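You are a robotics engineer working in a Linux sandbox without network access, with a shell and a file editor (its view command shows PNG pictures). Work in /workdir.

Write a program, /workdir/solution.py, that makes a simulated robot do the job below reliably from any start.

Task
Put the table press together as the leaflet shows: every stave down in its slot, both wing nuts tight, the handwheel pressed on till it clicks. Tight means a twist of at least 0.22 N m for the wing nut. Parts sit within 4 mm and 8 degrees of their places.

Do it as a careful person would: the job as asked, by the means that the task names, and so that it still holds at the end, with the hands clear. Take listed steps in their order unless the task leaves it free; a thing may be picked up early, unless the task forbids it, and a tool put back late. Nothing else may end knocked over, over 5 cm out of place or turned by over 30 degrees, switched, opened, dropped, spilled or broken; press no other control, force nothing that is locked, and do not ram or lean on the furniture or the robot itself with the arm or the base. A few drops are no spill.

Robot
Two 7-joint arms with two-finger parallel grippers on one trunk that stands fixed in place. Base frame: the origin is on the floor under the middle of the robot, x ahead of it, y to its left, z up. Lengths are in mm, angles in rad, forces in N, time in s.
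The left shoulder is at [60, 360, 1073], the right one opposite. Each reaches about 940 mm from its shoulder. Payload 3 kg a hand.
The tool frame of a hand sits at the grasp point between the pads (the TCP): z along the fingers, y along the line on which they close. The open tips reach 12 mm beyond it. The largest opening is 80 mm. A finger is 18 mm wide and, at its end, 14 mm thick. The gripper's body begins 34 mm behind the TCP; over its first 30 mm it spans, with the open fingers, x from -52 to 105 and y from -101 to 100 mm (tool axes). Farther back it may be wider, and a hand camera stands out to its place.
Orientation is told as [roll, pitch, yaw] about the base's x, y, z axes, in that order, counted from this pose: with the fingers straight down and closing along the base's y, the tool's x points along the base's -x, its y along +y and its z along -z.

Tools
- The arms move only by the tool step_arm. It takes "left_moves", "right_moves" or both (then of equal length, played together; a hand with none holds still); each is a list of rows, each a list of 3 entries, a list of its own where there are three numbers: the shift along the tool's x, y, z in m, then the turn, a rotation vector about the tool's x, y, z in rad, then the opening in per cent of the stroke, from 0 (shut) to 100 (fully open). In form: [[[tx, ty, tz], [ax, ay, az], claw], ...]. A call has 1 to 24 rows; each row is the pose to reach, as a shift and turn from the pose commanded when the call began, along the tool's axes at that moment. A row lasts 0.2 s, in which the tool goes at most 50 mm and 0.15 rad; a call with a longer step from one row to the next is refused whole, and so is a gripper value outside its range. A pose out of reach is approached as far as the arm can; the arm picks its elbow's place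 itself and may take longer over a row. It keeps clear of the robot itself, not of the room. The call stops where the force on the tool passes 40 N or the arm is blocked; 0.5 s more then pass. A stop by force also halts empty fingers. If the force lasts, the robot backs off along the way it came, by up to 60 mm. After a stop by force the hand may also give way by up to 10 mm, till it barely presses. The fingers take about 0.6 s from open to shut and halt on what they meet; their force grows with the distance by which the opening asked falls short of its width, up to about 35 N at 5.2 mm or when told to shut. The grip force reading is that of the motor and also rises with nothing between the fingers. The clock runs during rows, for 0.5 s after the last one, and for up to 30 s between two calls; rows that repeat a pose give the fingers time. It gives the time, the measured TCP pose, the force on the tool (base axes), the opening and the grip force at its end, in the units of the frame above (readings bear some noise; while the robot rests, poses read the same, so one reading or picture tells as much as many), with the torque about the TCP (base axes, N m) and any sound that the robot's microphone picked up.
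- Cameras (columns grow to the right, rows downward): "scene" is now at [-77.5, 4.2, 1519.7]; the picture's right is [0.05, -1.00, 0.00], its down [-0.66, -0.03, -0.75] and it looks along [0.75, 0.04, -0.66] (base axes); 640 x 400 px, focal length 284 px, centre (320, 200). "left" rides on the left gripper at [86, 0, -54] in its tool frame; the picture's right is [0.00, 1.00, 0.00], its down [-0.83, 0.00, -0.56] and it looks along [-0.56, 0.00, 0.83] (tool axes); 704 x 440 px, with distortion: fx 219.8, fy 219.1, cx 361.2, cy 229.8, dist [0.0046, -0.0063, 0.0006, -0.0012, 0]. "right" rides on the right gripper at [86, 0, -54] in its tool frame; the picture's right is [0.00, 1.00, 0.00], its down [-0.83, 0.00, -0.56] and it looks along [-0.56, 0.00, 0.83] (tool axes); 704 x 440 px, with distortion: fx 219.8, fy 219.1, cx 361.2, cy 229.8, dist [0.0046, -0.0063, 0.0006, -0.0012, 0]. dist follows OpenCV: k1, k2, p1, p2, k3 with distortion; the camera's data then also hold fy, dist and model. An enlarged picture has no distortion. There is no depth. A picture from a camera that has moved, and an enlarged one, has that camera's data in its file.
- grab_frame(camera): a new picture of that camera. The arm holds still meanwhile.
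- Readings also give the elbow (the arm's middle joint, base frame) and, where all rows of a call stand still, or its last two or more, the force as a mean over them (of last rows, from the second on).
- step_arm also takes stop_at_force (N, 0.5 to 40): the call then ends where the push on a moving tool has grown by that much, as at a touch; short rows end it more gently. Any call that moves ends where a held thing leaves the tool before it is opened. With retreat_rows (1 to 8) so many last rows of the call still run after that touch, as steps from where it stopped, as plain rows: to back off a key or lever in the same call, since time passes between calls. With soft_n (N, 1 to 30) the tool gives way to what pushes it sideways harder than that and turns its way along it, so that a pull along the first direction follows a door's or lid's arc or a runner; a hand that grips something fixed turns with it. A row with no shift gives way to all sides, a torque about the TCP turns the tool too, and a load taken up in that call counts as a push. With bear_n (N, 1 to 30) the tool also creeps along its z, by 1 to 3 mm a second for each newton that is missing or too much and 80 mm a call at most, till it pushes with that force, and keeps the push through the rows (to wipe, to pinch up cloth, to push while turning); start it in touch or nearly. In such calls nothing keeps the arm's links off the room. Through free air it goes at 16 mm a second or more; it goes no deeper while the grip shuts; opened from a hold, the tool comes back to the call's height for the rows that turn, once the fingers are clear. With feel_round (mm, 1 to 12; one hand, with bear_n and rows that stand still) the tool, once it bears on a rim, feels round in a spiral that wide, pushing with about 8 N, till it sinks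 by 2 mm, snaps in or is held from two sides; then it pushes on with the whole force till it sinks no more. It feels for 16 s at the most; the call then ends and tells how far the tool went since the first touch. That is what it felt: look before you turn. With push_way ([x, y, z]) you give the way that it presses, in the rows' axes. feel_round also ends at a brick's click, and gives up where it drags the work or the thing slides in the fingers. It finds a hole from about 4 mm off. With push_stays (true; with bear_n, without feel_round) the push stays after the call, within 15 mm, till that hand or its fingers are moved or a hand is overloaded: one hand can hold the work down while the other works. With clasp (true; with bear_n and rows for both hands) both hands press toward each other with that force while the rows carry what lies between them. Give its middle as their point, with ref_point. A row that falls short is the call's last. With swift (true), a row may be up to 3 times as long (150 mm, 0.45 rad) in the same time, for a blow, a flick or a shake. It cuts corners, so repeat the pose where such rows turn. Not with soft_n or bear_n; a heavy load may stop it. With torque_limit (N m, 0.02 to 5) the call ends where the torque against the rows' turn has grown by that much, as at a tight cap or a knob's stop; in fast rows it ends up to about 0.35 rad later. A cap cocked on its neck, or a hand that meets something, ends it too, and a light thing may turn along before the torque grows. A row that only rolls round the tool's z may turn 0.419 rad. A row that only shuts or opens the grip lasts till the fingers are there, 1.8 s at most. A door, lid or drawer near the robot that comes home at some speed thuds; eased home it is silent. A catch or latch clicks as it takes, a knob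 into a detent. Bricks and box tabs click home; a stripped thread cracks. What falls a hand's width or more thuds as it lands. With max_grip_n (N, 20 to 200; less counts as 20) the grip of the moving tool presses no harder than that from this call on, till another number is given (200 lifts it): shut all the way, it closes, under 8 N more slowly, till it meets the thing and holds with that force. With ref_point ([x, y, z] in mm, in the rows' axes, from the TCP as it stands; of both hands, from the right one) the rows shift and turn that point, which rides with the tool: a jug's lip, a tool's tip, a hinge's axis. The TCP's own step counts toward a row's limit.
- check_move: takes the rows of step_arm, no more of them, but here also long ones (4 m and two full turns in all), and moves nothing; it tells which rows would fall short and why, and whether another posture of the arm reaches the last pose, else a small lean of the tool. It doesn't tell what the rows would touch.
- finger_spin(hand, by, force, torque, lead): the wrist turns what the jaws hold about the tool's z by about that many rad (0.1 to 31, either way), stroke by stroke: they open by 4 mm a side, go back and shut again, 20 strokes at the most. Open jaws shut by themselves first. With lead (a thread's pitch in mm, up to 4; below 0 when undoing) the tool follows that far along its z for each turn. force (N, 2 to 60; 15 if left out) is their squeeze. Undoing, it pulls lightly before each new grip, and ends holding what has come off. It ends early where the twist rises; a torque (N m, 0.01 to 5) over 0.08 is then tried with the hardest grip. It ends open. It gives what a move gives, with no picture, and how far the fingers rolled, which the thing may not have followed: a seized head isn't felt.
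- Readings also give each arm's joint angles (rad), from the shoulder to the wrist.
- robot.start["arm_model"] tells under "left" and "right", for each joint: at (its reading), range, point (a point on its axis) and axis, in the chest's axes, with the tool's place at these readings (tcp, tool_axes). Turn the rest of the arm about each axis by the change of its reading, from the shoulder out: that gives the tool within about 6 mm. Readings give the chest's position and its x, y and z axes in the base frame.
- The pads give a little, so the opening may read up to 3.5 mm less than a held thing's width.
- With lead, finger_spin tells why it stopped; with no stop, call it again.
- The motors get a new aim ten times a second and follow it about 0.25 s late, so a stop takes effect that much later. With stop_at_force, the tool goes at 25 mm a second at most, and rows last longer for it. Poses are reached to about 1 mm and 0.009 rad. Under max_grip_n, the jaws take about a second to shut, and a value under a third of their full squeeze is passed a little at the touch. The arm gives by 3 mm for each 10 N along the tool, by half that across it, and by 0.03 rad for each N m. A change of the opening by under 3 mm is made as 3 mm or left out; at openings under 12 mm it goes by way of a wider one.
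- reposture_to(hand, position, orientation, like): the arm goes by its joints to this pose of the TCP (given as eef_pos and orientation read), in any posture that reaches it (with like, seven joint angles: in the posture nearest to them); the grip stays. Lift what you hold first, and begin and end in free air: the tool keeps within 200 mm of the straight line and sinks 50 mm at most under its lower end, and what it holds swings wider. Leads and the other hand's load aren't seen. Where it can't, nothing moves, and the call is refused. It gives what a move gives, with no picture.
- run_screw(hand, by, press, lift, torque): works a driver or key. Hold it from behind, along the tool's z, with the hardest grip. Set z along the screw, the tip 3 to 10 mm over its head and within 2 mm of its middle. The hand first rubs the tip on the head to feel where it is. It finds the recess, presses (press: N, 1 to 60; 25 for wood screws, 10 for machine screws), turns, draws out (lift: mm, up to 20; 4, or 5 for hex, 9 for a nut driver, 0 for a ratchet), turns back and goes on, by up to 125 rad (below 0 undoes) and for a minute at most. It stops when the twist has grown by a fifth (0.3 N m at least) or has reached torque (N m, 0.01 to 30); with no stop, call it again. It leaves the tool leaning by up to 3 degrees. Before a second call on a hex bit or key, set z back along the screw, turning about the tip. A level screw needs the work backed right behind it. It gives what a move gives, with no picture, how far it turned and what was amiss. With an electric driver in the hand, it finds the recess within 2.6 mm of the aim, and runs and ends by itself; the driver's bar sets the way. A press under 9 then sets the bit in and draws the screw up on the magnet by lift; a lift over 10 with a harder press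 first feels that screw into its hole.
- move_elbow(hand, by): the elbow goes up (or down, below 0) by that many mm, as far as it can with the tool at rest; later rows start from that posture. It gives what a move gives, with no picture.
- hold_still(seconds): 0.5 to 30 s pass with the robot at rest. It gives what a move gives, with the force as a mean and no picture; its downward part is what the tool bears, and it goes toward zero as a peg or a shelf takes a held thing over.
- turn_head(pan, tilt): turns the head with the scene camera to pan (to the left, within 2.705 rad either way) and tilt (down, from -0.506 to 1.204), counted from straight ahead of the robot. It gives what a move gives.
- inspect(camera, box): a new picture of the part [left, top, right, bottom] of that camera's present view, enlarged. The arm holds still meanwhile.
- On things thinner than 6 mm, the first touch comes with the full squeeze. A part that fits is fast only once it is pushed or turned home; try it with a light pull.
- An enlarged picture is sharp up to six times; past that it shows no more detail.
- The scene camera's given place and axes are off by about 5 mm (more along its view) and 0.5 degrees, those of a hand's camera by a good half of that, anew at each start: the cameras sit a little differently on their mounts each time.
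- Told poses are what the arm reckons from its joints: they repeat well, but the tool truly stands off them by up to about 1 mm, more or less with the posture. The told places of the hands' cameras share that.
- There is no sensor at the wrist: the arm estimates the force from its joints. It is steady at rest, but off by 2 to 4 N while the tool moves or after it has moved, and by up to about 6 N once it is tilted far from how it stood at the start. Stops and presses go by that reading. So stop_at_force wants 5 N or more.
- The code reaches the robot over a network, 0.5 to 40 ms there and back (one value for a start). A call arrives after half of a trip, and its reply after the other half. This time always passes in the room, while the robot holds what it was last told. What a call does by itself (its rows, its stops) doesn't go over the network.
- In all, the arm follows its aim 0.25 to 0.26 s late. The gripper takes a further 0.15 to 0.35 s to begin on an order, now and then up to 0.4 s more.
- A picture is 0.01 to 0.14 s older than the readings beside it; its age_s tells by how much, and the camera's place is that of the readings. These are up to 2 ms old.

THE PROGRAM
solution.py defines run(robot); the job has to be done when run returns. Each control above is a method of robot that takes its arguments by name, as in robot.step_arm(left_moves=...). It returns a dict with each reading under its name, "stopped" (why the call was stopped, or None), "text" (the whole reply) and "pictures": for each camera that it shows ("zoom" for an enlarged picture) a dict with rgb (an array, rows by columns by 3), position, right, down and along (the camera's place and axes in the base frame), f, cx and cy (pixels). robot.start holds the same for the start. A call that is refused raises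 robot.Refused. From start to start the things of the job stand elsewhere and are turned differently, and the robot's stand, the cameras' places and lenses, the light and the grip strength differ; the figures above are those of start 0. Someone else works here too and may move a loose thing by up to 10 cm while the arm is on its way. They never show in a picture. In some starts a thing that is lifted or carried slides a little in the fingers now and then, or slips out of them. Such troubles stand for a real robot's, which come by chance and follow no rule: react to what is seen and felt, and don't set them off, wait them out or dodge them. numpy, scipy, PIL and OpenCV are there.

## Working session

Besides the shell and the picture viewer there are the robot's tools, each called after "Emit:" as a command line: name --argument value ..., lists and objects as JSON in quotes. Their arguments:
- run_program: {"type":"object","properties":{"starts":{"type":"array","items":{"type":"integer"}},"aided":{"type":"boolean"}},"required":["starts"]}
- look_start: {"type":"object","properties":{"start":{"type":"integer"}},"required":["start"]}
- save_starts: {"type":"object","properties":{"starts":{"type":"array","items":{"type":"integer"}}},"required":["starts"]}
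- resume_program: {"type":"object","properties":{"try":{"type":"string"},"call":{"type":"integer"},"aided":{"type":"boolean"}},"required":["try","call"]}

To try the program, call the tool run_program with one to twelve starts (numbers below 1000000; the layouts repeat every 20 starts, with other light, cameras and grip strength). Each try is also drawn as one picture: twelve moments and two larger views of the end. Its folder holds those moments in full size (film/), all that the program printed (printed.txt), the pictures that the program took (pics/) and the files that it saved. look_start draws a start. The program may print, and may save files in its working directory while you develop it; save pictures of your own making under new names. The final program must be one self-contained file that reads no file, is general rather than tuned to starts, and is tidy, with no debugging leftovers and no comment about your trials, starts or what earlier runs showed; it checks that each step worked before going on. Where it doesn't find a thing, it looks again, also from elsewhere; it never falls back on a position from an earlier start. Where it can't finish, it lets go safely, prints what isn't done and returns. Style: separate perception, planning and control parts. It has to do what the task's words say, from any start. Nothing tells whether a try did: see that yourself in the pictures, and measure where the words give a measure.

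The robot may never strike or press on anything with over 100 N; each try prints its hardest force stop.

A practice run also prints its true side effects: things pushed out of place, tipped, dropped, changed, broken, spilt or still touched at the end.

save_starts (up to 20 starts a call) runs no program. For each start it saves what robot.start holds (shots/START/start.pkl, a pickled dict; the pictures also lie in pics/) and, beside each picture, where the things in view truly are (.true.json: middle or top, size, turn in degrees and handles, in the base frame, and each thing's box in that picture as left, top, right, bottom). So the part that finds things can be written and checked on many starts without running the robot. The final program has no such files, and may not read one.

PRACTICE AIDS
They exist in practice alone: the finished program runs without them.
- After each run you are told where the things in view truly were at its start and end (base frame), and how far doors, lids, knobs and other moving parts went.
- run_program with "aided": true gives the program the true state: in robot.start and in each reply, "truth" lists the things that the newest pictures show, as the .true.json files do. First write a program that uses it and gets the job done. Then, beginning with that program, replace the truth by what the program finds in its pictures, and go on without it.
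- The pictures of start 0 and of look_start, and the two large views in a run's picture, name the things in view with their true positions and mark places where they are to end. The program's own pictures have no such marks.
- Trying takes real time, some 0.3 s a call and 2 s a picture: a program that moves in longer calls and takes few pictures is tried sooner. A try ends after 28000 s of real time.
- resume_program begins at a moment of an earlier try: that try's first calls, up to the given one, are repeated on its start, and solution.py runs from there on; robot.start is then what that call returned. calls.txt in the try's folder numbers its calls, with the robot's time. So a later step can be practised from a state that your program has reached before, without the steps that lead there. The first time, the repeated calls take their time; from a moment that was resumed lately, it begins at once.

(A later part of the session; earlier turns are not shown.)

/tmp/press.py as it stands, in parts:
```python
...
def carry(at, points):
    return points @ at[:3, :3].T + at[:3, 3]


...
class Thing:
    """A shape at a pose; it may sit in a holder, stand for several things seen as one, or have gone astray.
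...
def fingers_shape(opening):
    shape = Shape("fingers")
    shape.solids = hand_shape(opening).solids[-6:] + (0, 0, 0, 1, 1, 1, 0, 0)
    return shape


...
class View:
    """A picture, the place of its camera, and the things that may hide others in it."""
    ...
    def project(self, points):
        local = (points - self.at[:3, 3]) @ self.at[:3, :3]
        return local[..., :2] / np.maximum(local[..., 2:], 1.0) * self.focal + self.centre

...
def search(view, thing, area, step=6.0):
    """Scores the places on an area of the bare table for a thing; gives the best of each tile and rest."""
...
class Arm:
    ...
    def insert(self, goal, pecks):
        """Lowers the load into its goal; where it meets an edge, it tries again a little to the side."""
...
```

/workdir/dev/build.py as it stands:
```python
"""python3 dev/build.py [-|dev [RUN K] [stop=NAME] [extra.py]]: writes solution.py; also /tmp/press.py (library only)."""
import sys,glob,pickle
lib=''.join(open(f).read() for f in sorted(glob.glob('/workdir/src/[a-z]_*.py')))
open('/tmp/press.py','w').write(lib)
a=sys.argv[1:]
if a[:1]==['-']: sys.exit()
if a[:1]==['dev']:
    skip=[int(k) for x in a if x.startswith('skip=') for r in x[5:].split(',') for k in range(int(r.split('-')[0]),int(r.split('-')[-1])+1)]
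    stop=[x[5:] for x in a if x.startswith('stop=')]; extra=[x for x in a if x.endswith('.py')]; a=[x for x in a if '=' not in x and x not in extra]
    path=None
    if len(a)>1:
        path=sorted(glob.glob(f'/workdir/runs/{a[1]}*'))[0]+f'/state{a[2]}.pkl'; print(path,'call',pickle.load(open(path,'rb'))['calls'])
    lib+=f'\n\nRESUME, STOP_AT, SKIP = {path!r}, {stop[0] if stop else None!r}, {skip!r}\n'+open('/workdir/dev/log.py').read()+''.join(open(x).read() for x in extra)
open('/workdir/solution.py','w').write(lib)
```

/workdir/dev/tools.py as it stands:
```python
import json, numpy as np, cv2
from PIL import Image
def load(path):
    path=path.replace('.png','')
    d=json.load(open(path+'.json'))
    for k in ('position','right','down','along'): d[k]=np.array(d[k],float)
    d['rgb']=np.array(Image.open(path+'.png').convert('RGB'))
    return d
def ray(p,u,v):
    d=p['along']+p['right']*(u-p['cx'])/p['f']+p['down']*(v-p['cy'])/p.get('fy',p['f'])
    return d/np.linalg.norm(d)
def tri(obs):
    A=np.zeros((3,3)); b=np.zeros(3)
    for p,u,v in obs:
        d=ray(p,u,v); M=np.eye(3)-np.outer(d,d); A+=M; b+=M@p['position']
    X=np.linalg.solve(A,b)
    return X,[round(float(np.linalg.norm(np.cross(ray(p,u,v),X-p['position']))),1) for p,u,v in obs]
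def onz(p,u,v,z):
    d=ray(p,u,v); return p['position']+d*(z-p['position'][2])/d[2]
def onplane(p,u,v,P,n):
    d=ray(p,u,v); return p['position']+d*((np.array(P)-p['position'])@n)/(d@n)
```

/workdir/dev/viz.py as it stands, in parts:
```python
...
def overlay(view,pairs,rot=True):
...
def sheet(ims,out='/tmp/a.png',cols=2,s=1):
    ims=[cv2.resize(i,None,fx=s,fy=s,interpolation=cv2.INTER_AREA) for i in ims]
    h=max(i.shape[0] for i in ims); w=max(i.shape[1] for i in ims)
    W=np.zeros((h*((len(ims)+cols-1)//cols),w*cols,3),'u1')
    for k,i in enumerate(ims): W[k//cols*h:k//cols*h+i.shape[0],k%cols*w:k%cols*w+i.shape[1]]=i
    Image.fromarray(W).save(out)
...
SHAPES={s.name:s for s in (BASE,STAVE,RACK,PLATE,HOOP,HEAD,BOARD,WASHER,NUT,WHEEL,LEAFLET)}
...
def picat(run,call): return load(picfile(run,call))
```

```bash
cd /workdir; cat src/c_planning.py | sed -n '330,800p'
```

```text
    return best


def best_goal(room, side, grip, goals, ceiling=math.inf):
    """The goal that an arm reaches best with a part in this grip, and its cost."""
    def cost_of(goal):
        tool = goal.at @ grip.tool
        if tool[2, 2] > -0.4 or goal.lean and (abs(grip.tool[1, 1]) < 0.9 or grip.tool[2, 3] < 75):
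            return math.inf
        cost = goal.cost + room.cost(side, column(tool, goal.drop), grip.opening)
        return cost + nudge_pose(room, side, tool, goal)[2] if goal.lean and cost < math.inf else cost

    return cheapest(goals, cost_of, lambda goal: goal.cost + 1.5, ceiling)


@dataclass
class Transfer:
    """How one arm takes a part, from one of its like poses, to a goal: through the air or along the table."""
    side: str
    thing: Thing
    start: np.ndarray
    grip: Grip
    goal: Goal
    goals: list
    cost: float
    dragged: bool = False
    frees: Thing = None

    def hindered_by(self, other):
        room, shape = Room([other]), self.thing.shape
        way = column(self.goal.at, self.goal.drop)
        way += [shifted(self.start, share * (self.goal.at - self.start)[:3, 3])
                for share in np.arange(1, 8) / 8 if self.dragged]
        tools = [at @ self.grip.tool for at in way + column(self.start, lift_of(self.thing))]
        return (min(room.clearance(self.side, tool, self.grip.opening) for tool in tools) < 2
                or min(room.gap_to(shape, at) for at in way) < 3 or not room.lets_rise(shape, self.start))


def lift_of(thing):
    return 115.0 if thing.shape is STAVE else 45.0


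def like_poses(thing, at):
    return spun(at, ROUND if thing.shape is WHEEL else thing.shape.symmetry)


def distrust(thing, side, tool):
    """The extra cost of taking a part in a way that has failed before."""
    return 15 * sum(other == side and angle_between(tool, missed) < 0.14 for other, missed in thing.misses)


def plan_transfer(things, sources, goals, ceiling=math.inf):
    """The best part, arm and grip for one of the goals; sources are like parts with their poses, by preference."""
    rooms = {thing: Room(others(things, thing)) for thing, _ in sources}
    starts = [(thing, start, 3.0 * rank) for rank, (thing, at) in enumerate(sources) for start in like_poses(thing, at)
              if thing.holder or rooms[thing].lets_rise(thing.shape, at)]
    part, best = sources[0][0], None
    room = rooms[part] if len(sources) == 1 else Room(things)
    for grip, side in product(sorted(GRIPS[part.shape], key=lambda g: g.cost), SHOULDERS):
        if grip.cost + 2 >= ceiling:
            break
        reached = [start for start in starts if reach_left(side, start[1] @ grip.tool) >= 6]
        goal, placing = best_goal(room, side, grip, goals if reached else [], ceiling - grip.cost)
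        if grip.cost + placing >= ceiling:
            continue

        def cost_of(start):
            tool = start[1] @ grip.tool
            rolling = abs(roll_of(side, tool) - roll_of(side, goal.at @ grip.tool))
            return (start[2] + rolling / 2 + distrust(start[0], side, tool)
                    + rooms[start[0]].cost(side, column(tool, lift_of(part)), grip.opening))

        start, taking = cheapest(reached, cost_of, lambda start: start[2] + 1.5, ceiling - grip.cost - placing)
        if grip.cost + placing + taking < ceiling:
            ceiling = grip.cost + placing + taking
            best = Transfer(side, *start[:2], grip, goal, goals, ceiling - start[2])
    return best


def free_spots(things, thing):
    """Places on the table where a part may stay for a while, the handiest first."""
    base, room = things[0], Room(others(things, thing))
    probe = max(thing.shape, PLATE, key=lambda shape: shape.radius)
    spots = [level(base.at @ upright(x, y)) for x in np.arange(TABLE_FRONT + probe.radius + 12, 40, 20)
             for y in np.arange(-TABLE_SIDE / 2, TABLE_SIDE / 2, 20)]
    spots = [at for at in spots if min(room.gap_to(probe, raised(at, h)) for h in (0, 25)) > 18]
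    spots.sort(key=lambda at: np.linalg.norm(at[:2, 3] - base.place[:2] + (170, 0)) - 4 * room.gap_to(probe, at))
    chosen = []
    for at in spots:
        if all(gap_between(at, other) > 60 for other in chosen):
            chosen.append(at)
    return chosen[:10]


def standing_places(things, thing):
    """Places where a part may stand for a while, each as a list of goals."""
    if thing.shape is STAVE:
        rack = next(other for other in things if other.shape is RACK)
        room = Room([other for other in things if other.shape is STAVE])
        seats = [rack.at @ place for place in RACK_PLACES]
        return [stave_goals(rack, seat) for seat in seats if room.gap_to(STAVE, seat) > 2]
    return [[Goal(at, at) for at in like_poses(thing, spot @ upright(yaw=yaw))] for spot in free_spots(things, thing)
            for yaw in ((0, 0.6, -0.6, math.pi / 2) if thing.shape.symmetry == 2 else (0,))]


def righting_goals(things, thing):
    """Goals that leave a part upright; on the table, a squat one may be let go aslant and drop onto its foot."""
    spots = list(enumerate(free_spots(things, thing)[:5]))
    if thing.shape is STAVE:
        return sum(standing_places(things, thing), []) + [
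            Goal(at, at, cost=25 + 2 * rank) for rank, spot in spots for at in spun(spot, 12)]
    goals = []
    for (rank, spot), axis, slant in product(spots, "xy" if thing.shape.symmetry == 2 else "y", tilts(36, 12)):
        aslant = thing.shape.lying(turn(axis, slant))
        goals += [Goal(at @ aslant, at, cost=2 * rank + abs(slant) / DEG / 3) for at in spun(spot, 12)]
    return goals


def plan_relay(things, thing, goals, ceiling):
    """The first of two transfers that bring a part to a goal by way of a free place."""
    for place in standing_places(things, thing):
        first = plan_transfer(things, [(thing, thing.at)], place, EASY)
        if first and plan_transfer(things, [(thing, place[0].at)], goals, ceiling):
            return first
    return None


def pinch_frames(thing, at):
    """The like poses of a part that lies anyhow, each with the frame of a pinch from above, its width and a cost."""
    starts = like_poses(thing, at) + (like_poses(thing, at @ STAVE_FLIPPED) if thing.shape is STAVE else [])
    for start, (pinch, width, cost) in product(starts, PINCHES[thing.shape]):
        line = start[:3, :3] @ pinch[:3, 1]
        slope, along = abs(line[2]), unit(np.cross(line, UP))
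        for across in [line] * int(slope < 0.55) + [np.cross(UP, along)] * int(0.1 < slope < 0.35):
            frame = pose((start @ pinch)[:3, 3], np.c_[along, across, np.cross(along, across)])
            lower_tip = abs(line @ frame[:3, 2]) * width / 2 if thing.shape is NUT else 0
            yield start, frame @ upright(z=-lower_tip), width, cost + 12 * slope


def pinch_holds(room, thing, at):
    """The arms, grips and like poses by which a part can be pinched from above, however it lies.

    The costs bear a little chance, so that a second attempt isn't the same as the first.
    """
    alone, holds = Room([Thing(thing.shape, at)]), []
    for (start, frame, width, cost), side, tilt in product(pinch_frames(thing, at), SHOULDERS, tilts(45, 9)):
        best = None
        for depth, margin in ((2, 7), (4, 7), (4, 14), (8, 14)):
            tools = column(frame @ tool_pose((0, 0, over_tip(-depth, tilt)), 0, tilt), 45)
            taking = room.cost(side, tools, width + margin, 0 if thing.shape is NUT and depth == 2 else 1)
            if taking == math.inf or lowest_point(tools[0], width + margin, None) < TABLE - 1:
                break
            if min(alone.gap_to(hand_shape(round(width + margin)), tool) for tool in tools[::2]) > 1:
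                taking += 4 + cost + abs(tilt) / DEG / 8 - depth / 2 + 4 * np.random.random()
                best = Grip(inverse(start) @ tools[0], width + margin, width, taking + distrust(thing, side, tools[0]))
        holds += [(side, best, start)] if best else []
    return holds


def plan_pinch(things, thing, at, choices):
    """The best transfer of a toppled part from this pose, to the first of these lists of goals that allows one."""
    room = Room(others(things, thing))
    holds = pinch_holds(room, thing, at) if room.lets_rise(thing.shape, at) else []
    for goals in choices if holds else ():
        best, ceiling = None, math.inf
        for side, grip, start in sorted(holds, key=lambda hold: hold[1].cost):
            goal, cost = best_goal(room, side, grip, goals, ceiling - grip.cost)
            if grip.cost + cost < ceiling:
                ceiling = grip.cost + cost
                best = Transfer(side, thing, start, grip, goal, goals, ceiling)
        if best:
            return best
    return None


def plan_rescue(things, thing, goals):
    """The next transfer for a toppled part: to its goal, onto its foot, or to where it lies more handily."""
    righting = righting_goals(things, thing)
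    best = plan_pinch(things, thing, thing.at, [righting] if thing.shape is NUT else [goals, righting])
    if best or thing.shape not in (STAVE, NUT):
        return best
    flat = [spot @ upright(yaw=yaw * DEG) @ thing.shape.lying(turn("x", 90 * DEG))
            for spot in free_spots(things, thing)[:5] for yaw in range(0, 360, 45)]
    handy = ([Goal(like, like) for like in like_poses(thing, at)]
             for at in flat if plan_pinch(things, thing, at, [righting]))
    return plan_pinch(things, thing, thing.at, handy)


def steps_toward(heading, length):
    return np.outer(np.linspace(0, length, length // 20 + 1), turn("z", heading * DEG)[:, 0])


def best_drag(room, thing, holds, shifts):
    """The transfer along these shifts by the best of the holds, if one of them is free to follow."""
    def cost_of(hold):
        side, grip, start = hold
        poses = [shifted(start @ grip.tool, shift) for shift in shifts]
        return grip.cost + room.cost(side, poses + column(poses[-1], 45), grip.opening)

    hold, cost = cheapest(holds, cost_of, lambda hold: hold[1].cost + 1.5)
    if not hold:
        return None
    side, grip, start = hold
    goal = Goal(shifted(start, shifts[-1]), shifted(thing.at, shifts[-1]))
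    return Transfer(side, thing, start, grip, goal, [], cost, dragged=True)


def plan_drag(things, thing, goals):
    """A straight way along the table, in the fingers, to where a part can be picked up."""
    def of_use(at):
        if thing.toppled:
            return room.gap_to(thing.shape, at) > 12 and plan_pinch(things, thing, at, [righting_goals(things, thing)])
        return plan_transfer(things, [(thing, at)], goals, EASY)

    room, grips = Room(others(things, thing)), GRIPS[thing.shape] + DRAGGING_GRIPS.get(thing.shape, [])
    holds = pinch_holds(room, thing, thing.at) if thing.toppled else [
        (side, grip, start) for side, grip, start in product(SHOULDERS, grips, like_poses(thing, thing.at))
        if room.cost(side, column(start @ grip.tool, 45), grip.opening) < math.inf]
    least = min(4.0 if thing.balls()[:, 2].min() < TABLE + 5 else -1.0, room.gap_to(thing.shape, thing.at) - 1)
    for length, heading in product((40, 80, 120, 160) if holds else (), (180, 210, 150, 240, 120, 270, 90, 280, 80)):
        shifts = steps_toward(heading, length)
        end = shifted(thing.at, shifts[-1])
        if (Thing(thing.shape, end).balls()[:, 0].min() > room.front + 15
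                and min(room.gap_to(thing.shape, shifted(thing.at, s)) for s in shifts) > least):
            best = best_drag(room, thing, holds, shifts)
            if best and of_use(end):
                return best
    return None


def tips_behind(points):
    """Poses of shut fingertips that stand behind these points, to push them along x; each with a cost."""
    lane = points[np.abs(points[:, 1]) < 16]
    for yaw, tilt in product(np.arange(0, 360, 45) * DEG, tilts(45, 15)):
        behind = lane[:, 0].min() - 4 - 9 * abs(math.cos(yaw)) - 14 * abs(math.sin(yaw))
        for rank, height in enumerate(np.linspace(lane[:, 2].min() + 2.5, lane[:, 2].max() - 4, 3)):
            yield tool_pose((behind, 0, height + 9 * abs(math.sin(tilt))), yaw, tilt), 2 * rank + abs(tilt) / DEG / 5


def tips_on_top(points):
    """Poses of shut fingertips that press on those of the points which lie round the z axis; each with a cost."""
    top = points[np.hypot(*points[:, :2].T) < 18, 2].max()
    for yaw, tilt in product(np.arange(0, 360, 45) * DEG, tilts(45, 15)):
        yield tool_pose((0, 0, top - 2.5), yaw, tilt) @ upright(-9 * np.sign(tilt)), abs(tilt) / DEG / 5


def plan_shove(things, thing, tips):
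    """The last resort for a small part: shut fingertips shove a spot of it toward the open and toward the robot.

    Only the way of that spot has to be free, as the rest of the part can swing round.
    """
    room, alone, strokes = Room(others(things, thing)), Room([thing]), []
    spots = thing.centre + np.outer((-35, 0, 35) if thing.shape is STAVE else 0, thing.at[:3, 2])
    for spot, heading, length in product(spots, range(90, 271, 30), (50, 100)):
        shifts = steps_toward(heading, length)
        gaps = [room.gap_to(WASHER, pose(spot + shift)) for shift in shifts]
        if (spot + shifts[-1])[0] > room.front + 50 and min(gaps) > min(gaps[0] - 1, 1):
            jam = min(room.gap_to(thing.shape, shifted(thing.at, shifts[1])) + 1, 0)
            gain = gaps[-1] - gaps[0] - 0.2 * shifts[-1, 0] + 3 * jam + 20 * np.random.random()
            strokes.append((gain, upright(*spot[:2], 0, heading * DEG), shifts))
    for _, frame, shifts in sorted(strokes, key=lambda stroke: -stroke[0]):
        tools = [(frame @ tip @ TIP_TO_TOOL, cost) for tip, cost in tips(carry(inverse(frame), thing.balls()[:, :3]))]
        holds = [(side, Grip(inverse(thing.at) @ tool, 0, 0, cost), thing.at) for tool, cost in tools
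                 if tips is tips_on_top or alone.gap_to(hand_shape(0), tool) > 2 for side in SHOULDERS]
        best = best_drag(room, thing, holds, shifts)
        if best:
            return best
    return None


def plan_move(things, parts, goals):
    """The next transfer of one of these like parts on its way to one of the goals."""
    if parts[0].toppled:
        return plan_rescue(things, parts[0], goals) or plan_drag(things, parts[0], goals)
    best = plan_transfer(things, [(part, part.at) for part in parts], goals)
    for part in parts[:2] if not best or best.cost >= EASY else ():
        first = plan_relay(things, part, goals, min(EASY, best.cost - 8) if best else math.inf)
        if first:
            return first
    if best or parts[0].holder:
        return best
    return plan_drag(things, parts[0], goals) or plan_pinch(things, parts[0], parts[0].at, [
        righting_goals(things, parts[0])])


def plan_clearing(things, thing, goals, plan):
    """A transfer that takes away a neighbour which keeps this plan from finding a way for a part."""
    near = sorted((other for other in others(things, thing)
                   if other.shape in GRIPS and (not other.holder or other.shape is thing.shape is STAVE)),
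                  key=lambda other: cdist(other.balls()[:, :2], thing.balls()[:, :2]).min())
    for count in [count for count in (1, 2, 4, 8, 16) if count < 2 * len(near)]:
        wanted = plan(others(things, *near[:count]))
        for other in near[:count] if wanted else ():
            if not wanted.hindered_by(other):
                continue
            places = [goals] * (other.shape is STAVE and other.holder is not things[0])
            places += standing_places(things + [Thing(thing.shape, wanted.goal.rest)], other)
            for place in places:
                first = not wanted.hindered_by(Thing(other.shape, place[0].rest)) and plan_transfer(
                    things, [(other, other.at)], place)
                if first:
                    return replace(first, frees=thing)
    return None


def plan_next(things, parts, goals):
    """The next transfer toward one of the goals: of one of these like parts, or of what is in their way."""
    part = parts[0]
    first = (plan_move(things, parts, goals)
             or plan_clearing(things, part, goals, partial(plan_move, parts=[part], goals=goals)))
    for tips in (tips_behind, tips_on_top) if part.shape in SMALL and not part.holder else ():
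        shove = partial(plan_shove, thing=part, tips=tips)
        first = first or shove(things) or plan_clearing(things, part, goals, shove)
    return first


LEANS = [np.zeros(3)] + [angle * DEG * turn("z", heading * DEG)[:, 0]
                         for angle in range(5, 26, 5) for heading in range(0, 360, 30)]


def leaning(tip, lean, yaw):
    """The tool's pose with the middle between its fingertips at this point."""
    return pose(tip, Rotation.from_rotvec(lean).as_matrix() @ turn("z", yaw) @ FINGERS_DOWN) @ TIP_TO_TOOL


def beside_hub(centre, lean, yaw, bearing):
    """Shut fingers that stand next to a wing nut's hub, at this bearing from it."""
    along, across = abs(math.cos(bearing - yaw)), abs(math.sin(bearing - yaw))
    radii = np.linspace(10, 40, 151)
    gaps = np.hypot(np.maximum(radii * along - 9, 0), np.maximum(radii * across - 14, 0))
    return leaning(centre + radii[np.argmax(gaps >= 14)] * turn("z", bearing)[:, 0], lean, yaw)


def plan_posture(room, yaws, poses_of, opening):
    """The arm, lean and yaw in which the poses for them are the freest, with a way in from above."""
    def floor_of(option):
        return np.linalg.norm(option[1]) / DEG / 3 + 1

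    def cost_of(option):
        poses = poses_of(*option[1:])
        return floor_of(option) - 1 + room.cost(option[0], poses + [raised(poses[0], 45)], opening)

    return cheapest(list(product(SHOULDERS, LEANS, yaws)), cost_of, floor_of)[0]
```

```bash
cd /workdir; sed -n '75,90p;138,160p' runs/037_start118/calls.txt | cut -c1-200; ls runs/037_start118/pics | tr '\n' ' '; cat dev/pics.py; python3 dev/pics.py 3 0.7 037_start118:81,86,141,144,154,158
```

```text
75 126.1 s step_arm
76 127.2 s step_arm
77 128.3 s step_arm
78 129.8 s step_arm
79 129.9 s check_move
80 133.5 s step_arm
81 133.5 s inspect
82 135.5 s step_arm
83 136.4 s step_arm
84 136.8 s check_move
85 139.9 s step_arm
86 139.9 s inspect
87 142.0 s step_arm
88 146.3 s step_arm
89 147.4 s step_arm
90 148.3 s step_arm
138 239.7 s step_arm
139 239.8 s check_move
140 242.3 s step_arm
141 242.3 s inspect
142 244.1 s step_arm
143 245.6 s step_arm
144 245.6 s inspect
145 248.3 s step_arm
146 249.2 s step_arm
147 251.5 s step_arm
148 252.6 s step_arm
149 254.2 s step_arm
150 255.1 s step_arm
151 256.0 s step_arm
152 256.0 s check_move
153 257.7 s step_arm
154 257.7 s inspect
155 259.6 s step_arm
156 261.3 s step_arm
157 261.3 s check_move
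158 265.1 s step_arm
159 265.1 s inspect
160 265.1 s inspect
000_left.json 000_left.png 000_right.json 000_right.png 000_scene.json 000_scene.png 003_zoom.json 003_zoom.png 004_zoom.json 004_zoom.png 005_zoom.json 005_zoom.png 006_zoom.json 006_zoom.png 012_zoom.json 012_zoom.png 015_zoom.json 015_zoom.png 019_zoom.json 019_zoom.png 020_zoom.json 020_zoom.png 023_zoom.json 023_zoom.png 024_zoom.json 024_zoom.png 026_zoom.json 026_zoom.png 033_zoom.json 033_zoom.png 036_zoom.json 036_zoom.png 040_zoom.json 040_zoom.png 041_zoom.json 041_zoom.png 044_zoom.json 044_zoom.png 045_zoom.json 045_zoom.png 047_zoom.json 047_zoom.png 052_zoom.json 052_zoom.png 054_zoom.json 054_zoom.png 063_zoom.json 063_zoom.png 066_zoom.json 066_zoom.png 076_zoom.json 076_zoom.png 086_zoom.json 086_zoom.png 088_zoom.json 088_zoom.png 096_zoom.json 096_zoom.png 102_zoom.json 102_zoom.png 111_zoom.json 111_zoom.png 112_zoom.json 112_zoom.png 113_zoom.json 113_zoom.png 118_zoom.json 118_zoom.png 125_zoom.json 125_zoom.png 128_zoom.json 128_zoom.png 131_zoom.json 131_zoom.png 136_zoom.json 136_zoom.png 143_zoom.json 143_zoom.png 146_zoom.json 146_zoom.png 149_zoom.json 149_zoom.png 154_zoom.json 154_zoom.png 156_zoom.json 156_zoom.png 164_zoom.json 164_zoom.png 167_zoom.json 167_zoom.png 178_zoom.json 178_zoom.png 183_zoom.json 183_zoom.png 184_zoom.json 184_zoom.png 185_zoom.json 185_zoom.png 190_zoom.json 190_zoom.png 196_zoom.json 196_zoom.png 199_zoom.json 199_zoom.png 203_zoom.json 203_zoom.png 208_zoom.json 208_zoom.png 211_zoom.json 211_zoom.png 212_zoom.json 212_zoom.png 214_zoom.json 214_zoom.png 215_zoom.json 215_zoom.png 219_zoom.json 219_zoom.png 222_zoom.json 222_zoom.png 228_zoom.json 228_zoom.png 232_zoom.json 232_zoom.png 237_zoom.json 237_zoom.png 240_zoom.json 240_zoom.png """python3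 dev/pics.py COLS SCALE RUN:CALL ... -> /tmp/a.png (hand pictures turned upright)"""
import sys; sys.path.insert(0,'/workdir/dev')
from viz import *
ims=[]
for a in sys.argv[3:]:
    run,cs=a.split(':')
    for c in cs.split(','):
        p=picat(run,int(c)); im=p['rgb'] if p['position'][0]<0 else p['rgb'][::-1,::-1]
        im=im.copy(); cv2.putText(im,f'{run}:{c}',(4,20),0,0.6,(255,255,0),2); ims.append(im)
sheet(ims,cols=int(sys.argv[1]),s=float(sys.argv[2]))
```

View /tmp/a.png

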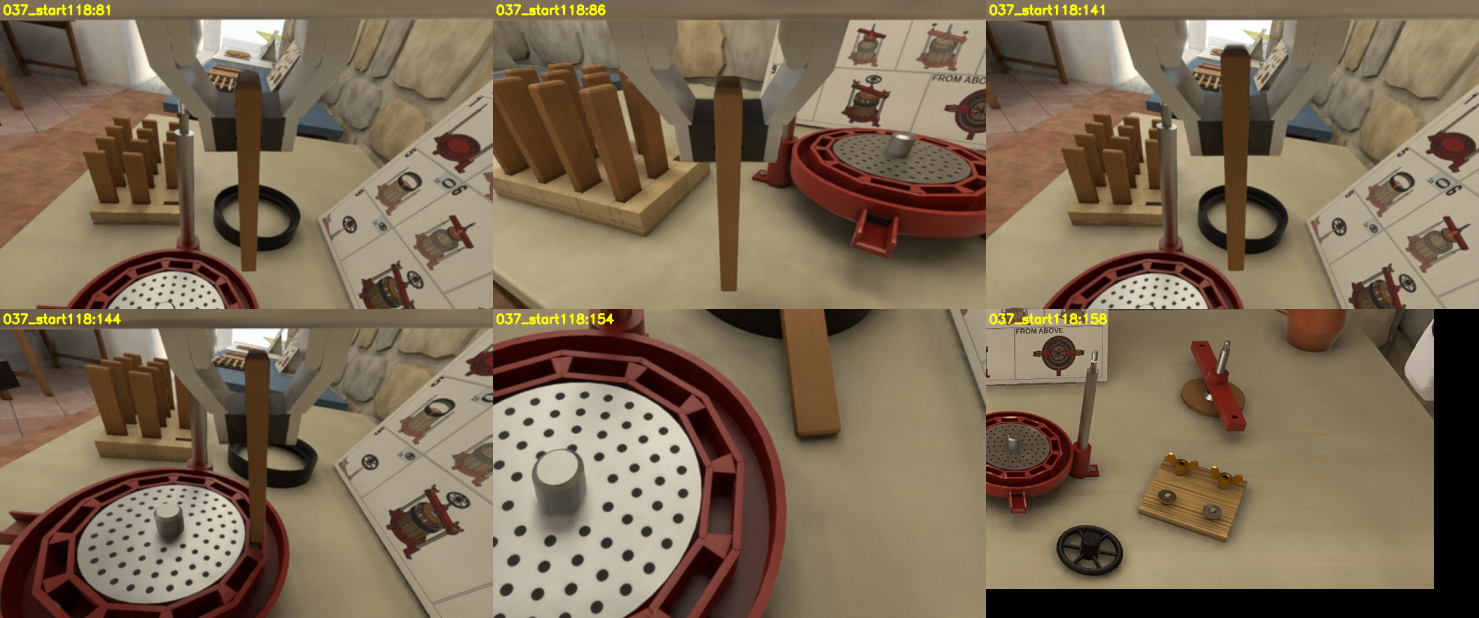

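```bash
cd /workdir; cat dev/log.py | head -150; for d in runs/037_start*; do echo -n "$d: "; grep "held stave" $d/printed.txt | sed 's/.* s=\([0-9.]*\) .*/\1/' | tr '\n' ' '; echo; done
```

```text
# development only: logging and state snapshots around the job
import time, pickle, os, sys
np.set_printoptions(precision=1, suppress=True, linewidth=200)
LOG = {'calls': 0, 't0': time.time()}
def show(at): return f"{at[:3,3]}r{np.degrees(Rotation.from_matrix(at[:3,:3]).as_euler('xyz'))}"
def say(*a): print(f"[{LOG['calls']}]", *a, flush=True)
_call, _reaches, _match, _find, _plan_next, _step, _cal = Body.call, Arm.reaches, match, find, plan_next, Job.advance, calibrate
def call(self, name, **k):
    r = _call(self, name, **k); LOG['calls'] += 1; LOG['clock'] = r.get('clock', LOG.get('clock')); LOG['truth'] = r.get('truth')
    extra = r.get('heard') or ''
    if any('out of reach' in q for q in r): say('SHORT', [v for q, v in r.items() if 'out of reach' in q][0][:150])
    if name == 'step_arm' and (r['stopped'] and 'changed by as' not in r['stopped'] or extra):
        s = 'left' if 'left_moves' in k else 'right'
        say('STOP', (r['stopped'] or '')[:70], extra, 'F', np.array(r[s + '_wrist_force']), 'p', np.array(r[s + '_eef_pos']), 'w', r[s + '_gripper_width'])
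    return r
def reaches(self, poses):
    ok = _reaches(self, poses); LOG['calls'] += 1
    if not ok and LOG.get('short') != show(poses[-1]):
        LOG['short'] = show(poses[-1]); say('falls short', self.side, show(self.aim), show(poses[-1]), self.reading('joint angles').round(2).tolist(), str(LOG['check'].get(self.side + ' hand would fall short'))[:260])
    return ok
_ask = Body.ask
def ask(self, name, **k):
    r = _ask(self, name, **k)
    if name == 'check_move': LOG['check'] = r
    if name == 'reposture_to': s = k['hand']; say('  reposture', s, np.round(self.reply[s + '_joint angles'], 1), '->', np.round(r[s + '_joint angles'], 1), r['stopped'] or '')
    return r
Body.ask = ask
def match(view, thing, spans, frame=None, keep=3):
    m = _match(view, thing, spans, frame, keep)
    if not LOG.get('quiet'): say(f'  see {thing.shape.name} d{show(inverse(thing.at) @ m.at)} s={m.support:.2f} n={m.count}')
    return m
_held = match_held; HELD = []
def match_held(view, thing, tool):
    LOG['quiet'] = 1; m = _held(view, thing, tool); LOG['quiet'] = 0
    HELD.append(dict(call=LOG['calls'], name=thing.shape.name, at=thing.at, tool=tool, cam=view.at, found=m.at, support=m.support, truth=LOG.get('truth'),
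                     screens=[(t.shape.name, t.at) for t in view.screens_of(thing)][:-1], width=view.screens[-1].shape.solids[0, 1] * 2 - 14))
    pickle.dump(HELD, open('held.pkl', 'wb'))
    say(f'  held {thing.shape.name} d{show(inverse(thing.at) @ m.at)} s={m.support:.2f} n={m.count}', true_of(thing.shape, m.at)); return m
def true_of(shape, at):
    c = carry(at, np.array([0, 0, (shape.balls[:, 2].max() + shape.balls[:, 2].min()) / 2]))
    T = [t for t in LOG.get('truth') or [] if t['name'] == shape.name]
    if not T: return ''
    t = min(T, key=lambda t: np.linalg.norm(t['centre'] - c))
    return f"TRUE-est {t['centre'] - c} " + str({k: v for k, v in t.items() if k not in ('name', 'centre', 'box', 'size', 'boxes')})[:90]
def find(thing, looks):
    LOG['quiet'] = 1; ms = _find(thing, looks); LOG['quiet'] = 0; m = ms[0]
    say(f'  find {thing.shape.name} {show(m.at)} s={m.support:.2f} n={m.count}'); return ms
_fallen = find_fallen
def find_fallen(thing, views, area, likely):
    pickle.dump(dict(name=thing.shape.name, area=area, likely=likely, truth=LOG.get('truth'), screens=[(t.shape.name, t.at) for t in views[-1].screens_of(thing)],
                     views=[(v.picture, v.at, v.screens[-1].at if v.screens[-1].shape.name == 'fingers' else None) for v in views]), open(f"fallen{LOG['calls']}.pkl", 'wb'))
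    t0 = time.time(); LOG['quiet'] = 1; m = _fallen(thing, views, area, likely); LOG['quiet'] = 0
    say(f'  fallen {thing.shape.name} {show(m.at)} s={m.support:.2f} n={m.count} views={len(views)} {time.time()-t0:.0f}s', true_of(thing.shape, m.at)); return m
_view = View.__init__
def view_init(self, picture, *a): _view(self, picture, *a); self.picture = picture
View.__init__ = view_init
def calibrate(*a):
    LOG['quiet'] = 1; r = _cal(*a); LOG['quiet'] = 0; say('calib', show(r[0]), show(r[1])); return r
def plan_next(things, parts, goals):
    t0 = time.time(); t = _plan_next(things, parts, goals)
    say('plan', t and f"{t.side} {t.thing.shape.name} at {t.start[:2,3]} h{t.grip.tool[2,3]:.0f} tilt {np.degrees(math.acos(-t.grip.tool[2,2])):.0f} lean {t.goal.lean/DEG:.0f} cost {t.cost:.0f}" + ('' if t.goals is goals else f' {"DRAG" if t.dragged else "RELAY"} w{t.grip.width} {show(t.goal.at)}'), f'{time.time()-t0:.0f}s')
    return t
def traced(cls, name, after):
    old = getattr(cls, name)
    def new(self, *a, **k):
        r = old(self, *a, **k); say(' ', name, after(self, r, *a)); return r
    setattr(cls, name, new)
_open = Arm.set_opening
def set_opening(self, o, **k):
    _open(self, o, **k)
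    if o == 0: say('  shut w=', self.width, 'F', self.reading('wrist_force'))
Arm.set_opening = set_opening
traced(Arm, 'sink', lambda s, r, *a: f'{r} ' + (f"{(s.tool @ s.load.grip - LOG['goal'].at)[:3,3]}" if s.load and 'goal' in LOG else ''))
traced(Arm, 'wiggle', lambda s, r, *a: a)
traced(Arm, 'twist_about', lambda s, r, *a: f'{r:.2f} w={s.width}')
_insert = Arm.insert
def insert(self, goal, p): LOG['goal'] = goal; return _insert(self, goal, p)
_init = Setback.__init__
def setback(self, *a):
    _init(self, *a); say('SETBACK', *a)
    LOG['setbacks'] = LOG.get('setbacks', 0) + 1
    if LOG['setbacks'] > MAX_SETBACKS or time.time() - LOG['t0'] > MAX_REAL: raise SystemExit
MAX_SETBACKS = 7
SHAPES = {s.name: s for s in (BASE, STAVE, RACK, PLATE, HOOP, HEAD, BOARD, WASHER, NUT, WHEEL, LEAFLET)}
def snapshot(job):
    T = job.things; ix = lambda t: None if t is None else T.index(t)
    return dict(things=[(t.shape.name, t.at, ix(t.holder)) for t in T], tight=[ix(v) for v in job.tight], lenses=job.body.lenses,
                scene=job.body.scene_mount, arms={s: (a.mount, a.aim, a.opening) for s, a in job.body.arms.items()}, calls=LOG['calls'])
def restore(job, d):
    T = job.things; T += [Thing(SHAPES[n], at) for n, at, _ in d['things']]
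    for t, (_, _, h) in zip(T, d['things']): t.holder = None if h is None else T[h]
    job.tight = [T[v] for v in d.get('tight', [])]; job.body.lenses = d['lenses']; job.body.scene_mount = d['scene']; LOG['calls'] = d['calls']
    for s, a in job.body.arms.items(): a.mount, a.aim, a.opening = d['arms'][s]
_open_steps = Job.open_steps
Job.open_steps = lambda self: [s for s in _open_steps(self) if [t[0] for t in STEPS].index(s[0]) not in SKIP]
MAX_REAL = 3600
def step(self):
    name = self.open_steps()[0][0]
    if STOP_AT and STOP_AT in name or time.time() - LOG['t0'] > MAX_REAL: say('TIME/STOP'); raise SystemExit
    k = [s[0] for s in STEPS].index(name)
    if k > LOG.get('k', -1): LOG['k'] = k; pickle.dump(snapshot(self), open(f'state{k}.pkl', 'wb'))
    say(f"=== {k} {name} clock={LOG.get('clock')} real={time.time()-LOG['t0']:.0f}")
    return _step(self)
Body.call, Arm.reaches, Arm.insert, Job.advance, Setback.__init__ = call, reaches, insert, step, setback
CPU = {}
def timed(name, f):
    def g(*a, **k):
        t = time.process_time()
        try: return f(*a, **k)
        finally: CPU[name] = CPU.get(name, 0) + time.process_time() - t
    return g
plan_next, match, find, find_fallen, plan_posture = (timed(n, f) for n, f in (('plan', plan_next), ('match', match), ('find', find), ('fallen', find_fallen), ('posture', plan_posture)))
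Arm.follow_route = timed('route', Arm.follow_route)
def run(robot):
    job = Job(robot)
    if RESUME: restore(job, pickle.load(open(RESUME, 'rb'))); job.scout.survey = lambda: None
    try: job.run()
    except SystemExit: pass
    say(f"end clock={LOG.get('clock')} real={time.time()-LOG['t0']:.0f} cpu={time.process_time():.0f}", {k: round(v) for k, v in CPU.items()})
    print('.' * int(os.environ.get('PAD', 3000)))
runs/037_start111: 0.88 0.75 0.93 0.94 1.00 1.00 0.72 0.69 0.87 0.68 0.91 1.00 0.86 0.77 0.53 0.69 0.62 0.84 0.69 0.92 0.82 0.88 0.83 0.69 
runs/037_start112: 0.67 0.87 0.77 0.75 0.73 0.96 0.55 0.70 0.94 0.92 0.95 0.93 0.99 0.95 0.90 0.98 0.98 0.94 0.90 0.96 0.80 0.85 0.65 0.70 
runs/037_start113: 0.78 0.76 0.61 0.69 0.65 0.84 0.98 0.99 0.76 0.64 0.97 0.95 0.74 0.96 0.70 0.95 0.60 0.65 0.87 0.91 0.85 0.88 0.89 0.89 0.62 0.66 0.89 1.00 
runs/037_start114: 0.82 0.97 0.49 0.51 0.76 0.61 0.61 0.99 1.00 0.94 0.73 0.58 0.87 0.89 0.83 0.80 0.74 0.82 0.92 0.92 0.73 0.65 0.70 0.72 0.81 0.79 
runs/037_start115: 0.65 0.68 1.00 0.99 0.92 0.97 0.81 0.95 0.62 0.61 1.00 1.00 0.99 0.91 0.72 0.74 0.89 0.91 0.81 0.88 0.86 1.00 0.88 0.90 
runs/037_start116: 0.85 0.80 0.72 0.78 0.94 0.91 0.91 0.89 0.77 0.65 0.99 0.97 0.97 0.96 0.96 1.00 0.77 0.75 1.00 0.94 0.69 0.72 0.66 0.80 0.63 0.92 
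runs/037_start117: 0.89 0.76 0.65 0.77 0.89 0.93 0.85 0.83 0.88 0.67 0.73 0.89 0.98 0.97 0.90 0.95 0.92 0.93 0.96 0.90 0.88 0.91 0.95 0.94 0.70 0.67 0.88 0.92 
runs/037_start118: 0.53 0.48 0.29 0.32 
runs/037_start119: 0.72 0.72 0.67 0.64 0.27 0.31 0.95 0.94 0.97 0.96 0.94 0.96 1.00 0.97 0.78 0.63 0.75 0.71 0.65 0.67 0.72 0.74 0.80 0.88 0.98 0.93 0.81 0.62 0.86 0.50 
runs/037_start120: 0.65 0.70 0.93 0.92 0.94 1.00 0.64 0.64 0.73 0.93 0.64 0.93 0.72 0.72 0.67 0.70 0.76 0.63 0.72 0.98 0.98 0.99 0.81 0.96 
```

```bash
cd /workdir; cat dev/viz.py; python3 - <<'E'
import glob,re
for d in sorted(glob.glob('runs/03[1-7]_start*')+glob.glob('runs/02*_start*')):
    out=[];lean=None
    for l in open(d+'/printed.txt'):
        m=re.search(r'plan (\w+) (.*) at .* lean (-?\d+)',l)
        if m: lean=int(m[3]) if m[2]=='stave' else None
        m=re.search(r'sink (\w+) \[(.*)\]',l)
        if m and lean: out.append(f"{lean}:{m[2].split()[-1]}")
    if out: print(d[5:],' '.join(out))
E
```

```text
import sys; sys.path.insert(0,'/tmp'); sys.path.insert(0,'/workdir/dev')
from press import *
from tools import load
from PIL import Image
import time
np.set_printoptions(precision=2,suppress=True,linewidth=170)
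def overlay(view,pairs,rot=True):
    im=np.clip(view.image,0,255).astype('u1').copy()
    for thing,at in pairs:
        p,w=view.edges_of(thing,at)
        if len(p)==0: continue
        u=view.project(p); al=unit(view.project(p+w)-u)
        off,st=view.nearest_edges(u,al,3)
        for q,o,s in zip(u,off,st):
            cv2.circle(im,(int(q[0]*16),int(q[1]*16)),18,(0,255,0) if s>1 and abs(o)<1.2 else (0,128,255),-1,cv2.LINE_AA,4)
    return im[::-1,::-1] if rot else im
def sheet(ims,out='/tmp/a.png',cols=2,s=1):
    ims=[cv2.resize(i,None,fx=s,fy=s,interpolation=cv2.INTER_AREA) for i in ims]
    h=max(i.shape[0] for i in ims); w=max(i.shape[1] for i in ims)
    W=np.zeros((h*((len(ims)+cols-1)//cols),w*cols,3),'u1')
    for k,i in enumerate(ims): W[k//cols*h:k//cols*h+i.shape[0],k%cols*w:k%cols*w+i.shape[1]]=i
    Image.fromarray(W).save(out)
def show(at): return f"{at[:3,3]} r{np.degrees(Rotation.from_matrix(at[:3,:3]).as_euler('xyz'))}"
import pickle,glob
SHAPES={s.name:s for s in (BASE,STAVE,RACK,PLATE,HOOP,HEAD,BOARD,WASHER,NUT,WHEEL,LEAFLET)}
def state(run,k):
    d=pickle.load(open(f'/workdir/runs/{run}/state{k}.pkl','rb'))
    T=[Thing(SHAPES[n],at) for n,at,_ in d['things']]
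    for t,(_,_,h) in zip(T,d['things']): t.holder=None if h is None else T[h]
    return d,T
def pic(run,k): return load(glob.glob(f'/workdir/runs/{run}*/pics/{k:03d}_*.png')[0])
def crop(im,view,p,half=60,s=4):
    u=view.project(p).round().astype(int); im=np.pad(im,((half,half),(half,half),(0,0)))
    return cv2.resize(im[u[1]:u[1]+2*half,u[0]:u[0]+2*half][::-1,::-1],None,fx=s,fy=s,interpolation=cv2.INTER_CUBIC)
def picfile(run,call):
    """the picture of the first inspect at or after this call"""
    d=f'/workdir/runs/{run}'; calls=[int(l.split()[0]) for l in open(d+'/calls.txt') if 'inspect' in l]
    files=sorted(glob.glob(d+'/pics/*_zoom.png'),key=lambda f:int(f.split('/')[-1].split('_')[0])); calls=calls[-len(files):]
    return next(f for c,f in zip(calls,files) if c>=call)
def picat(run,call): return load(picfile(run,call))
022_start0 12:-1.3 27:-0.4 27:-0.7 27:0.2
026_start1 12:-1. 27:7.8 27:7.6 27:7.3 27:7.3 27:5.5 27:7.9 27:5.8 27:5.4 27:6.1 27:7.8 27:6.6 27:7.6 27:6.7
026_start2 12:-0.8 27:-0.7 27:-0.2 27:1.5
026_start3 12:6.4 12:6.6 12:6.4 12:6.6 12:6.7 12:6.8 12:6.4 12:6.2 12:6.4 12:8. 12:6. 12:6.5 12:5.8
026_start4 12:-1.1 27:0.3 18:4.4 18:4.4 18:4.4 18:-0.8 12:-1.9
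027_start1 12:-0.7 27:4. 27:5. 27:0.8 27:0.7 18:-0.9
027_start10 12:-0.9 27:-0.5 27:-0.4 18:-0.8
027_start11 12:-41. 12:-43. 12:-0.4 24:6.5 24:6.3 24:1.1 27:0.2 18:1.2
027_start12 12:-1. 27:1.7 27:-0.1 27:2.2 27:-0.3
027_start2 12:-1.8 27:-0.9 27:0.7 18:-0.2
027_start3 15:-1. 27:0.3 27:-0.4 27:0.1 27:-0.1
027_start4 12:-1. 27:-0.8 15:-1. 12:3.6 12:2.3 12:-0.6
027_start5 24:4.3 24:4.3 24:4.5 24:6.6 24:4.2 24:4.1 24:4.5 24:4. 24:3.9 24:6.5 24:3.5 24:1.4 27:-0. 27:-0.2 27:0.1 27:-0.1 -9:-1.7
027_start6 9:-42.6 9:-42.7 9:3.4 9:-1. 15:-1.1 27:-0.2 12:-1.1
027_start7 12:-1.8 27:-1.1 21:-1. 18:-0.3
027_start8 12:-0.9 21:-0.2 27:0.3 18:-1.4
027_start9 12:-0.5 27:-0.5 21:-0.8 18:-0.1 9:-1.
029_start0 12:-3.1 27:-1.3 21:-1.3 18:-3.2
029_start13 12:-1.5 24:5.4 24:5.8 24:0.4 27:-0.5 18:-1.4 27:0. 9:-4.2
029_start14 15:-2.1 27:-0.5 27:-0.4 27:-0.4 27:3.5 27:4.3 27:-1.
029_start15 9:-5.4 27:-0.7 15:-2.5 12:2.
029_start16 12:-3.9 18:-1.7 27:6.1 27:6.1 27:1. 9:-5.7
029_start17 12:-3.1 27:-0.8 27:-0.1 18:-1.9
029_start18 9:-4.4 15:-2.1 27:4.6 27:4.3 27:-0.9 12:-3.9 9:-4.8
029_start19 9:-6.1 18:4.8 18:4.7 18:-1. 24:4.2 24:4.2 24:-1.1 9:4.4 9:4.4 9:-4.1
031_start101 12:-3.3 27:-1.3 21:4.2 21:4.3 21:-1.4 18:-1.9
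031_start102 12:-2.9 27:-0.9 21:-2.2 18:-2.3
031_start103 15:-2.8 27:-1.2 27:-0.7 24:1.8 27:-0.4
031_start104 12:3.8 12:4. 12:-2.9 27:-0.7 18:-2.5 12:-3.4
031_start105 24:4.4 24:5.3 24:5.3 24:7.6 24:4.7 24:4.4 24:7.5 24:4.2 24:4.8 24:4.8 24:8.3 24:4.8 24:5. 24:5.2 24:5. 24:-6.3 24:-0.5 27:-0.1 27:-0.5 27:-1.6 27:-0.3
031_start106 9:-4.5 15:-2. 27:-0.9 12:-3.5
031_start107 12:-3.2 27:-0.5 21:-1.8 18:-1.8
031_start108 12:-2.8 21:-0.5 27:-0.5 21:3.4 21:3.4 21:-2.5
031_start109 12:-3.1 27:-1.4 21:-1.9 18:-2.3
031_start110 12:-3.2 27:-0.2 21:-1.1 18:3.4 18:-2.1
036_start3 27:0.2 27:-0.2
037_start111 12:-3.9 21:-1.5 27:-0.8 18:-2.2
037_start112 15:-2.4 27:5.2 27:5.4 27:0.1 27:-0.5 27:-0.4 27:-0.7
037_start113 12:-3.1 27:5.5 27:5. 27:5.2 27:4.5 27:5.1 27:5.3 27:5.7 27:0.7 27:-1. 18:-1.1 27:-0.7
037_start114 15:-2.7 27:0. 27:-1.9 27:0.2 27:-1.
037_start115 9:-5.4 27:-0.9 18:-1.9 12:-3.9 9:-4.6
037_start116 12:-4. 18:-2.8 27:3.7 27:3.7 27:3.8 27:3.4 27:3.3 27:3.5 27:-1.3 12:-4.3
037_start117 12:7. 12:7.3 12:0.6 27:1.9 21:-0.8 18:-2.8 9:-4.6
037_start118 9:-28.5 9:2.2
037_start119 12:-3.9 18:3.9 18:4.3 18:-1.2 27:2.2 12:-2.9
037_start120 12:-2.7 27:3. 27:-0.8 21:-1. 18:-2.1 9:-5. 9:-3.5
```

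```bash
cd /workdir; python3 dev/build.py -; cat > /tmp/h1.py <<'E'
import sys; sys.path.insert(0,'/workdir/dev')
from viz import *
ims=[]
for a in sys.argv[1:]:
    run,cs=a.split(':')
    H=pickle.load(open(f'/workdir/runs/{run}/held.pkl','rb'))
    for c in cs.split(','):
        h=next(h for h in H if h['call']==int(c))
        p=picat(run,int(c)); v=View(p,np.eye(4),[]); v.at=h['cam']
        v.screens=[Thing(SHAPES[n],at) for n,at in h['screens']]+[Thing(fingers_shape(round(h['width'])),h['tool'])]
        t=Thing(SHAPES[h['name']],h['at'])
        im=overlay(v,[(t,h['at'])])
        u=v.size-v.project(carry(h['at'],np.array([0,0,50.])))
        x=int(u[0]); ims.append(cv2.resize(im[:,max(x-70,0):x+70].copy(),None,fx=2,fy=2,interpolation=cv2.INTER_CUBIC))
        print(a,c,h['support'],v.faint)
sheet(ims,cols=6)
E
grep -n "held stave" runs/037_start119/printed.txt | head -8; python3 /tmp/h1.py 037_start118:81,141,144
```

```text
41:[82]   held stave d[ 0.  -0.5  0. ]r[ 0.1 -0.   0. ] s=0.72 n=51 TRUE-est [-0.5 -2.5  0.5] {'yaw': 0.0, 'tilt': 12, 'foot_top_z': [888.0, 988.0]}
42:[85]   held stave d[ 0.  -0.1  0. ]r[ 0.1 -0.   0. ] s=0.72 n=51 TRUE-est [-0.5 -2.7  0.6] {'yaw': 0.0, 'tilt': 12, 'foot_top_z': [802.0, 902.0]}
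51:[107]   held stave d[-0.  -0.5 -0.1]r[-0.1  0.   0. ] s=0.67 n=51 TRUE-est [-1.8 -0.4 -0.1] {'yaw': -150.0, 'tilt': 18, 'foot_top_z': [887.0, 985.0]}
52:[110]   held stave d[-0.  -0.2 -0.1]r[-0.  0.  0.] s=0.64 n=41 TRUE-est [-1.6 -0.6 -0.5] {'yaw': -150.0, 'tilt': 18, 'foot_top_z': [801.0, 899.0]}
63:[140]   held stave d[-0.  -0.  -0.2]r[-0. -0.  0.] s=0.27 n=50 TRUE-est [ 0.9 -1.  -0.5] {'yaw': 150.0, 'tilt': 27, 'foot_top_z': [885.0, 978.0]}
64:[143]   held stave d[ 0.  -0.   0.1]r[0. 0. 0.] s=0.31 n=50 TRUE-est [ 0.1 -1.2 -1. ] {'yaw': 150.0, 'tilt': 27, 'foot_top_z': [799.0, 893.0]}
74:[165]   held stave d[0.  0.3 0.1]r[ 0.1 -0.  -0. ] s=0.95 n=51 TRUE-est [-0.9 -1.2 -0.3] {'yaw': -120.0, 'tilt': 12, 'foot_top_z': [887.0, 987.0]}
75:[168]   held stave d[-0.  -0.2 -0.1]r[-0.1  0.   0. ] s=0.94 n=51 TRUE-est [-1.8 -0.7 -0.5] {'yaw': -120.0, 'tilt': 12, 'foot_top_z': [802.0, 902.0]}
037_start118:81,141,144 81 0.5337552618288868 2.747016668319702
037_start118:81,141,144 141 0.28975013585169795 2.7230188846588135
037_start118:81,141,144 144 0.32248790215440204 2.7755682468414307
```

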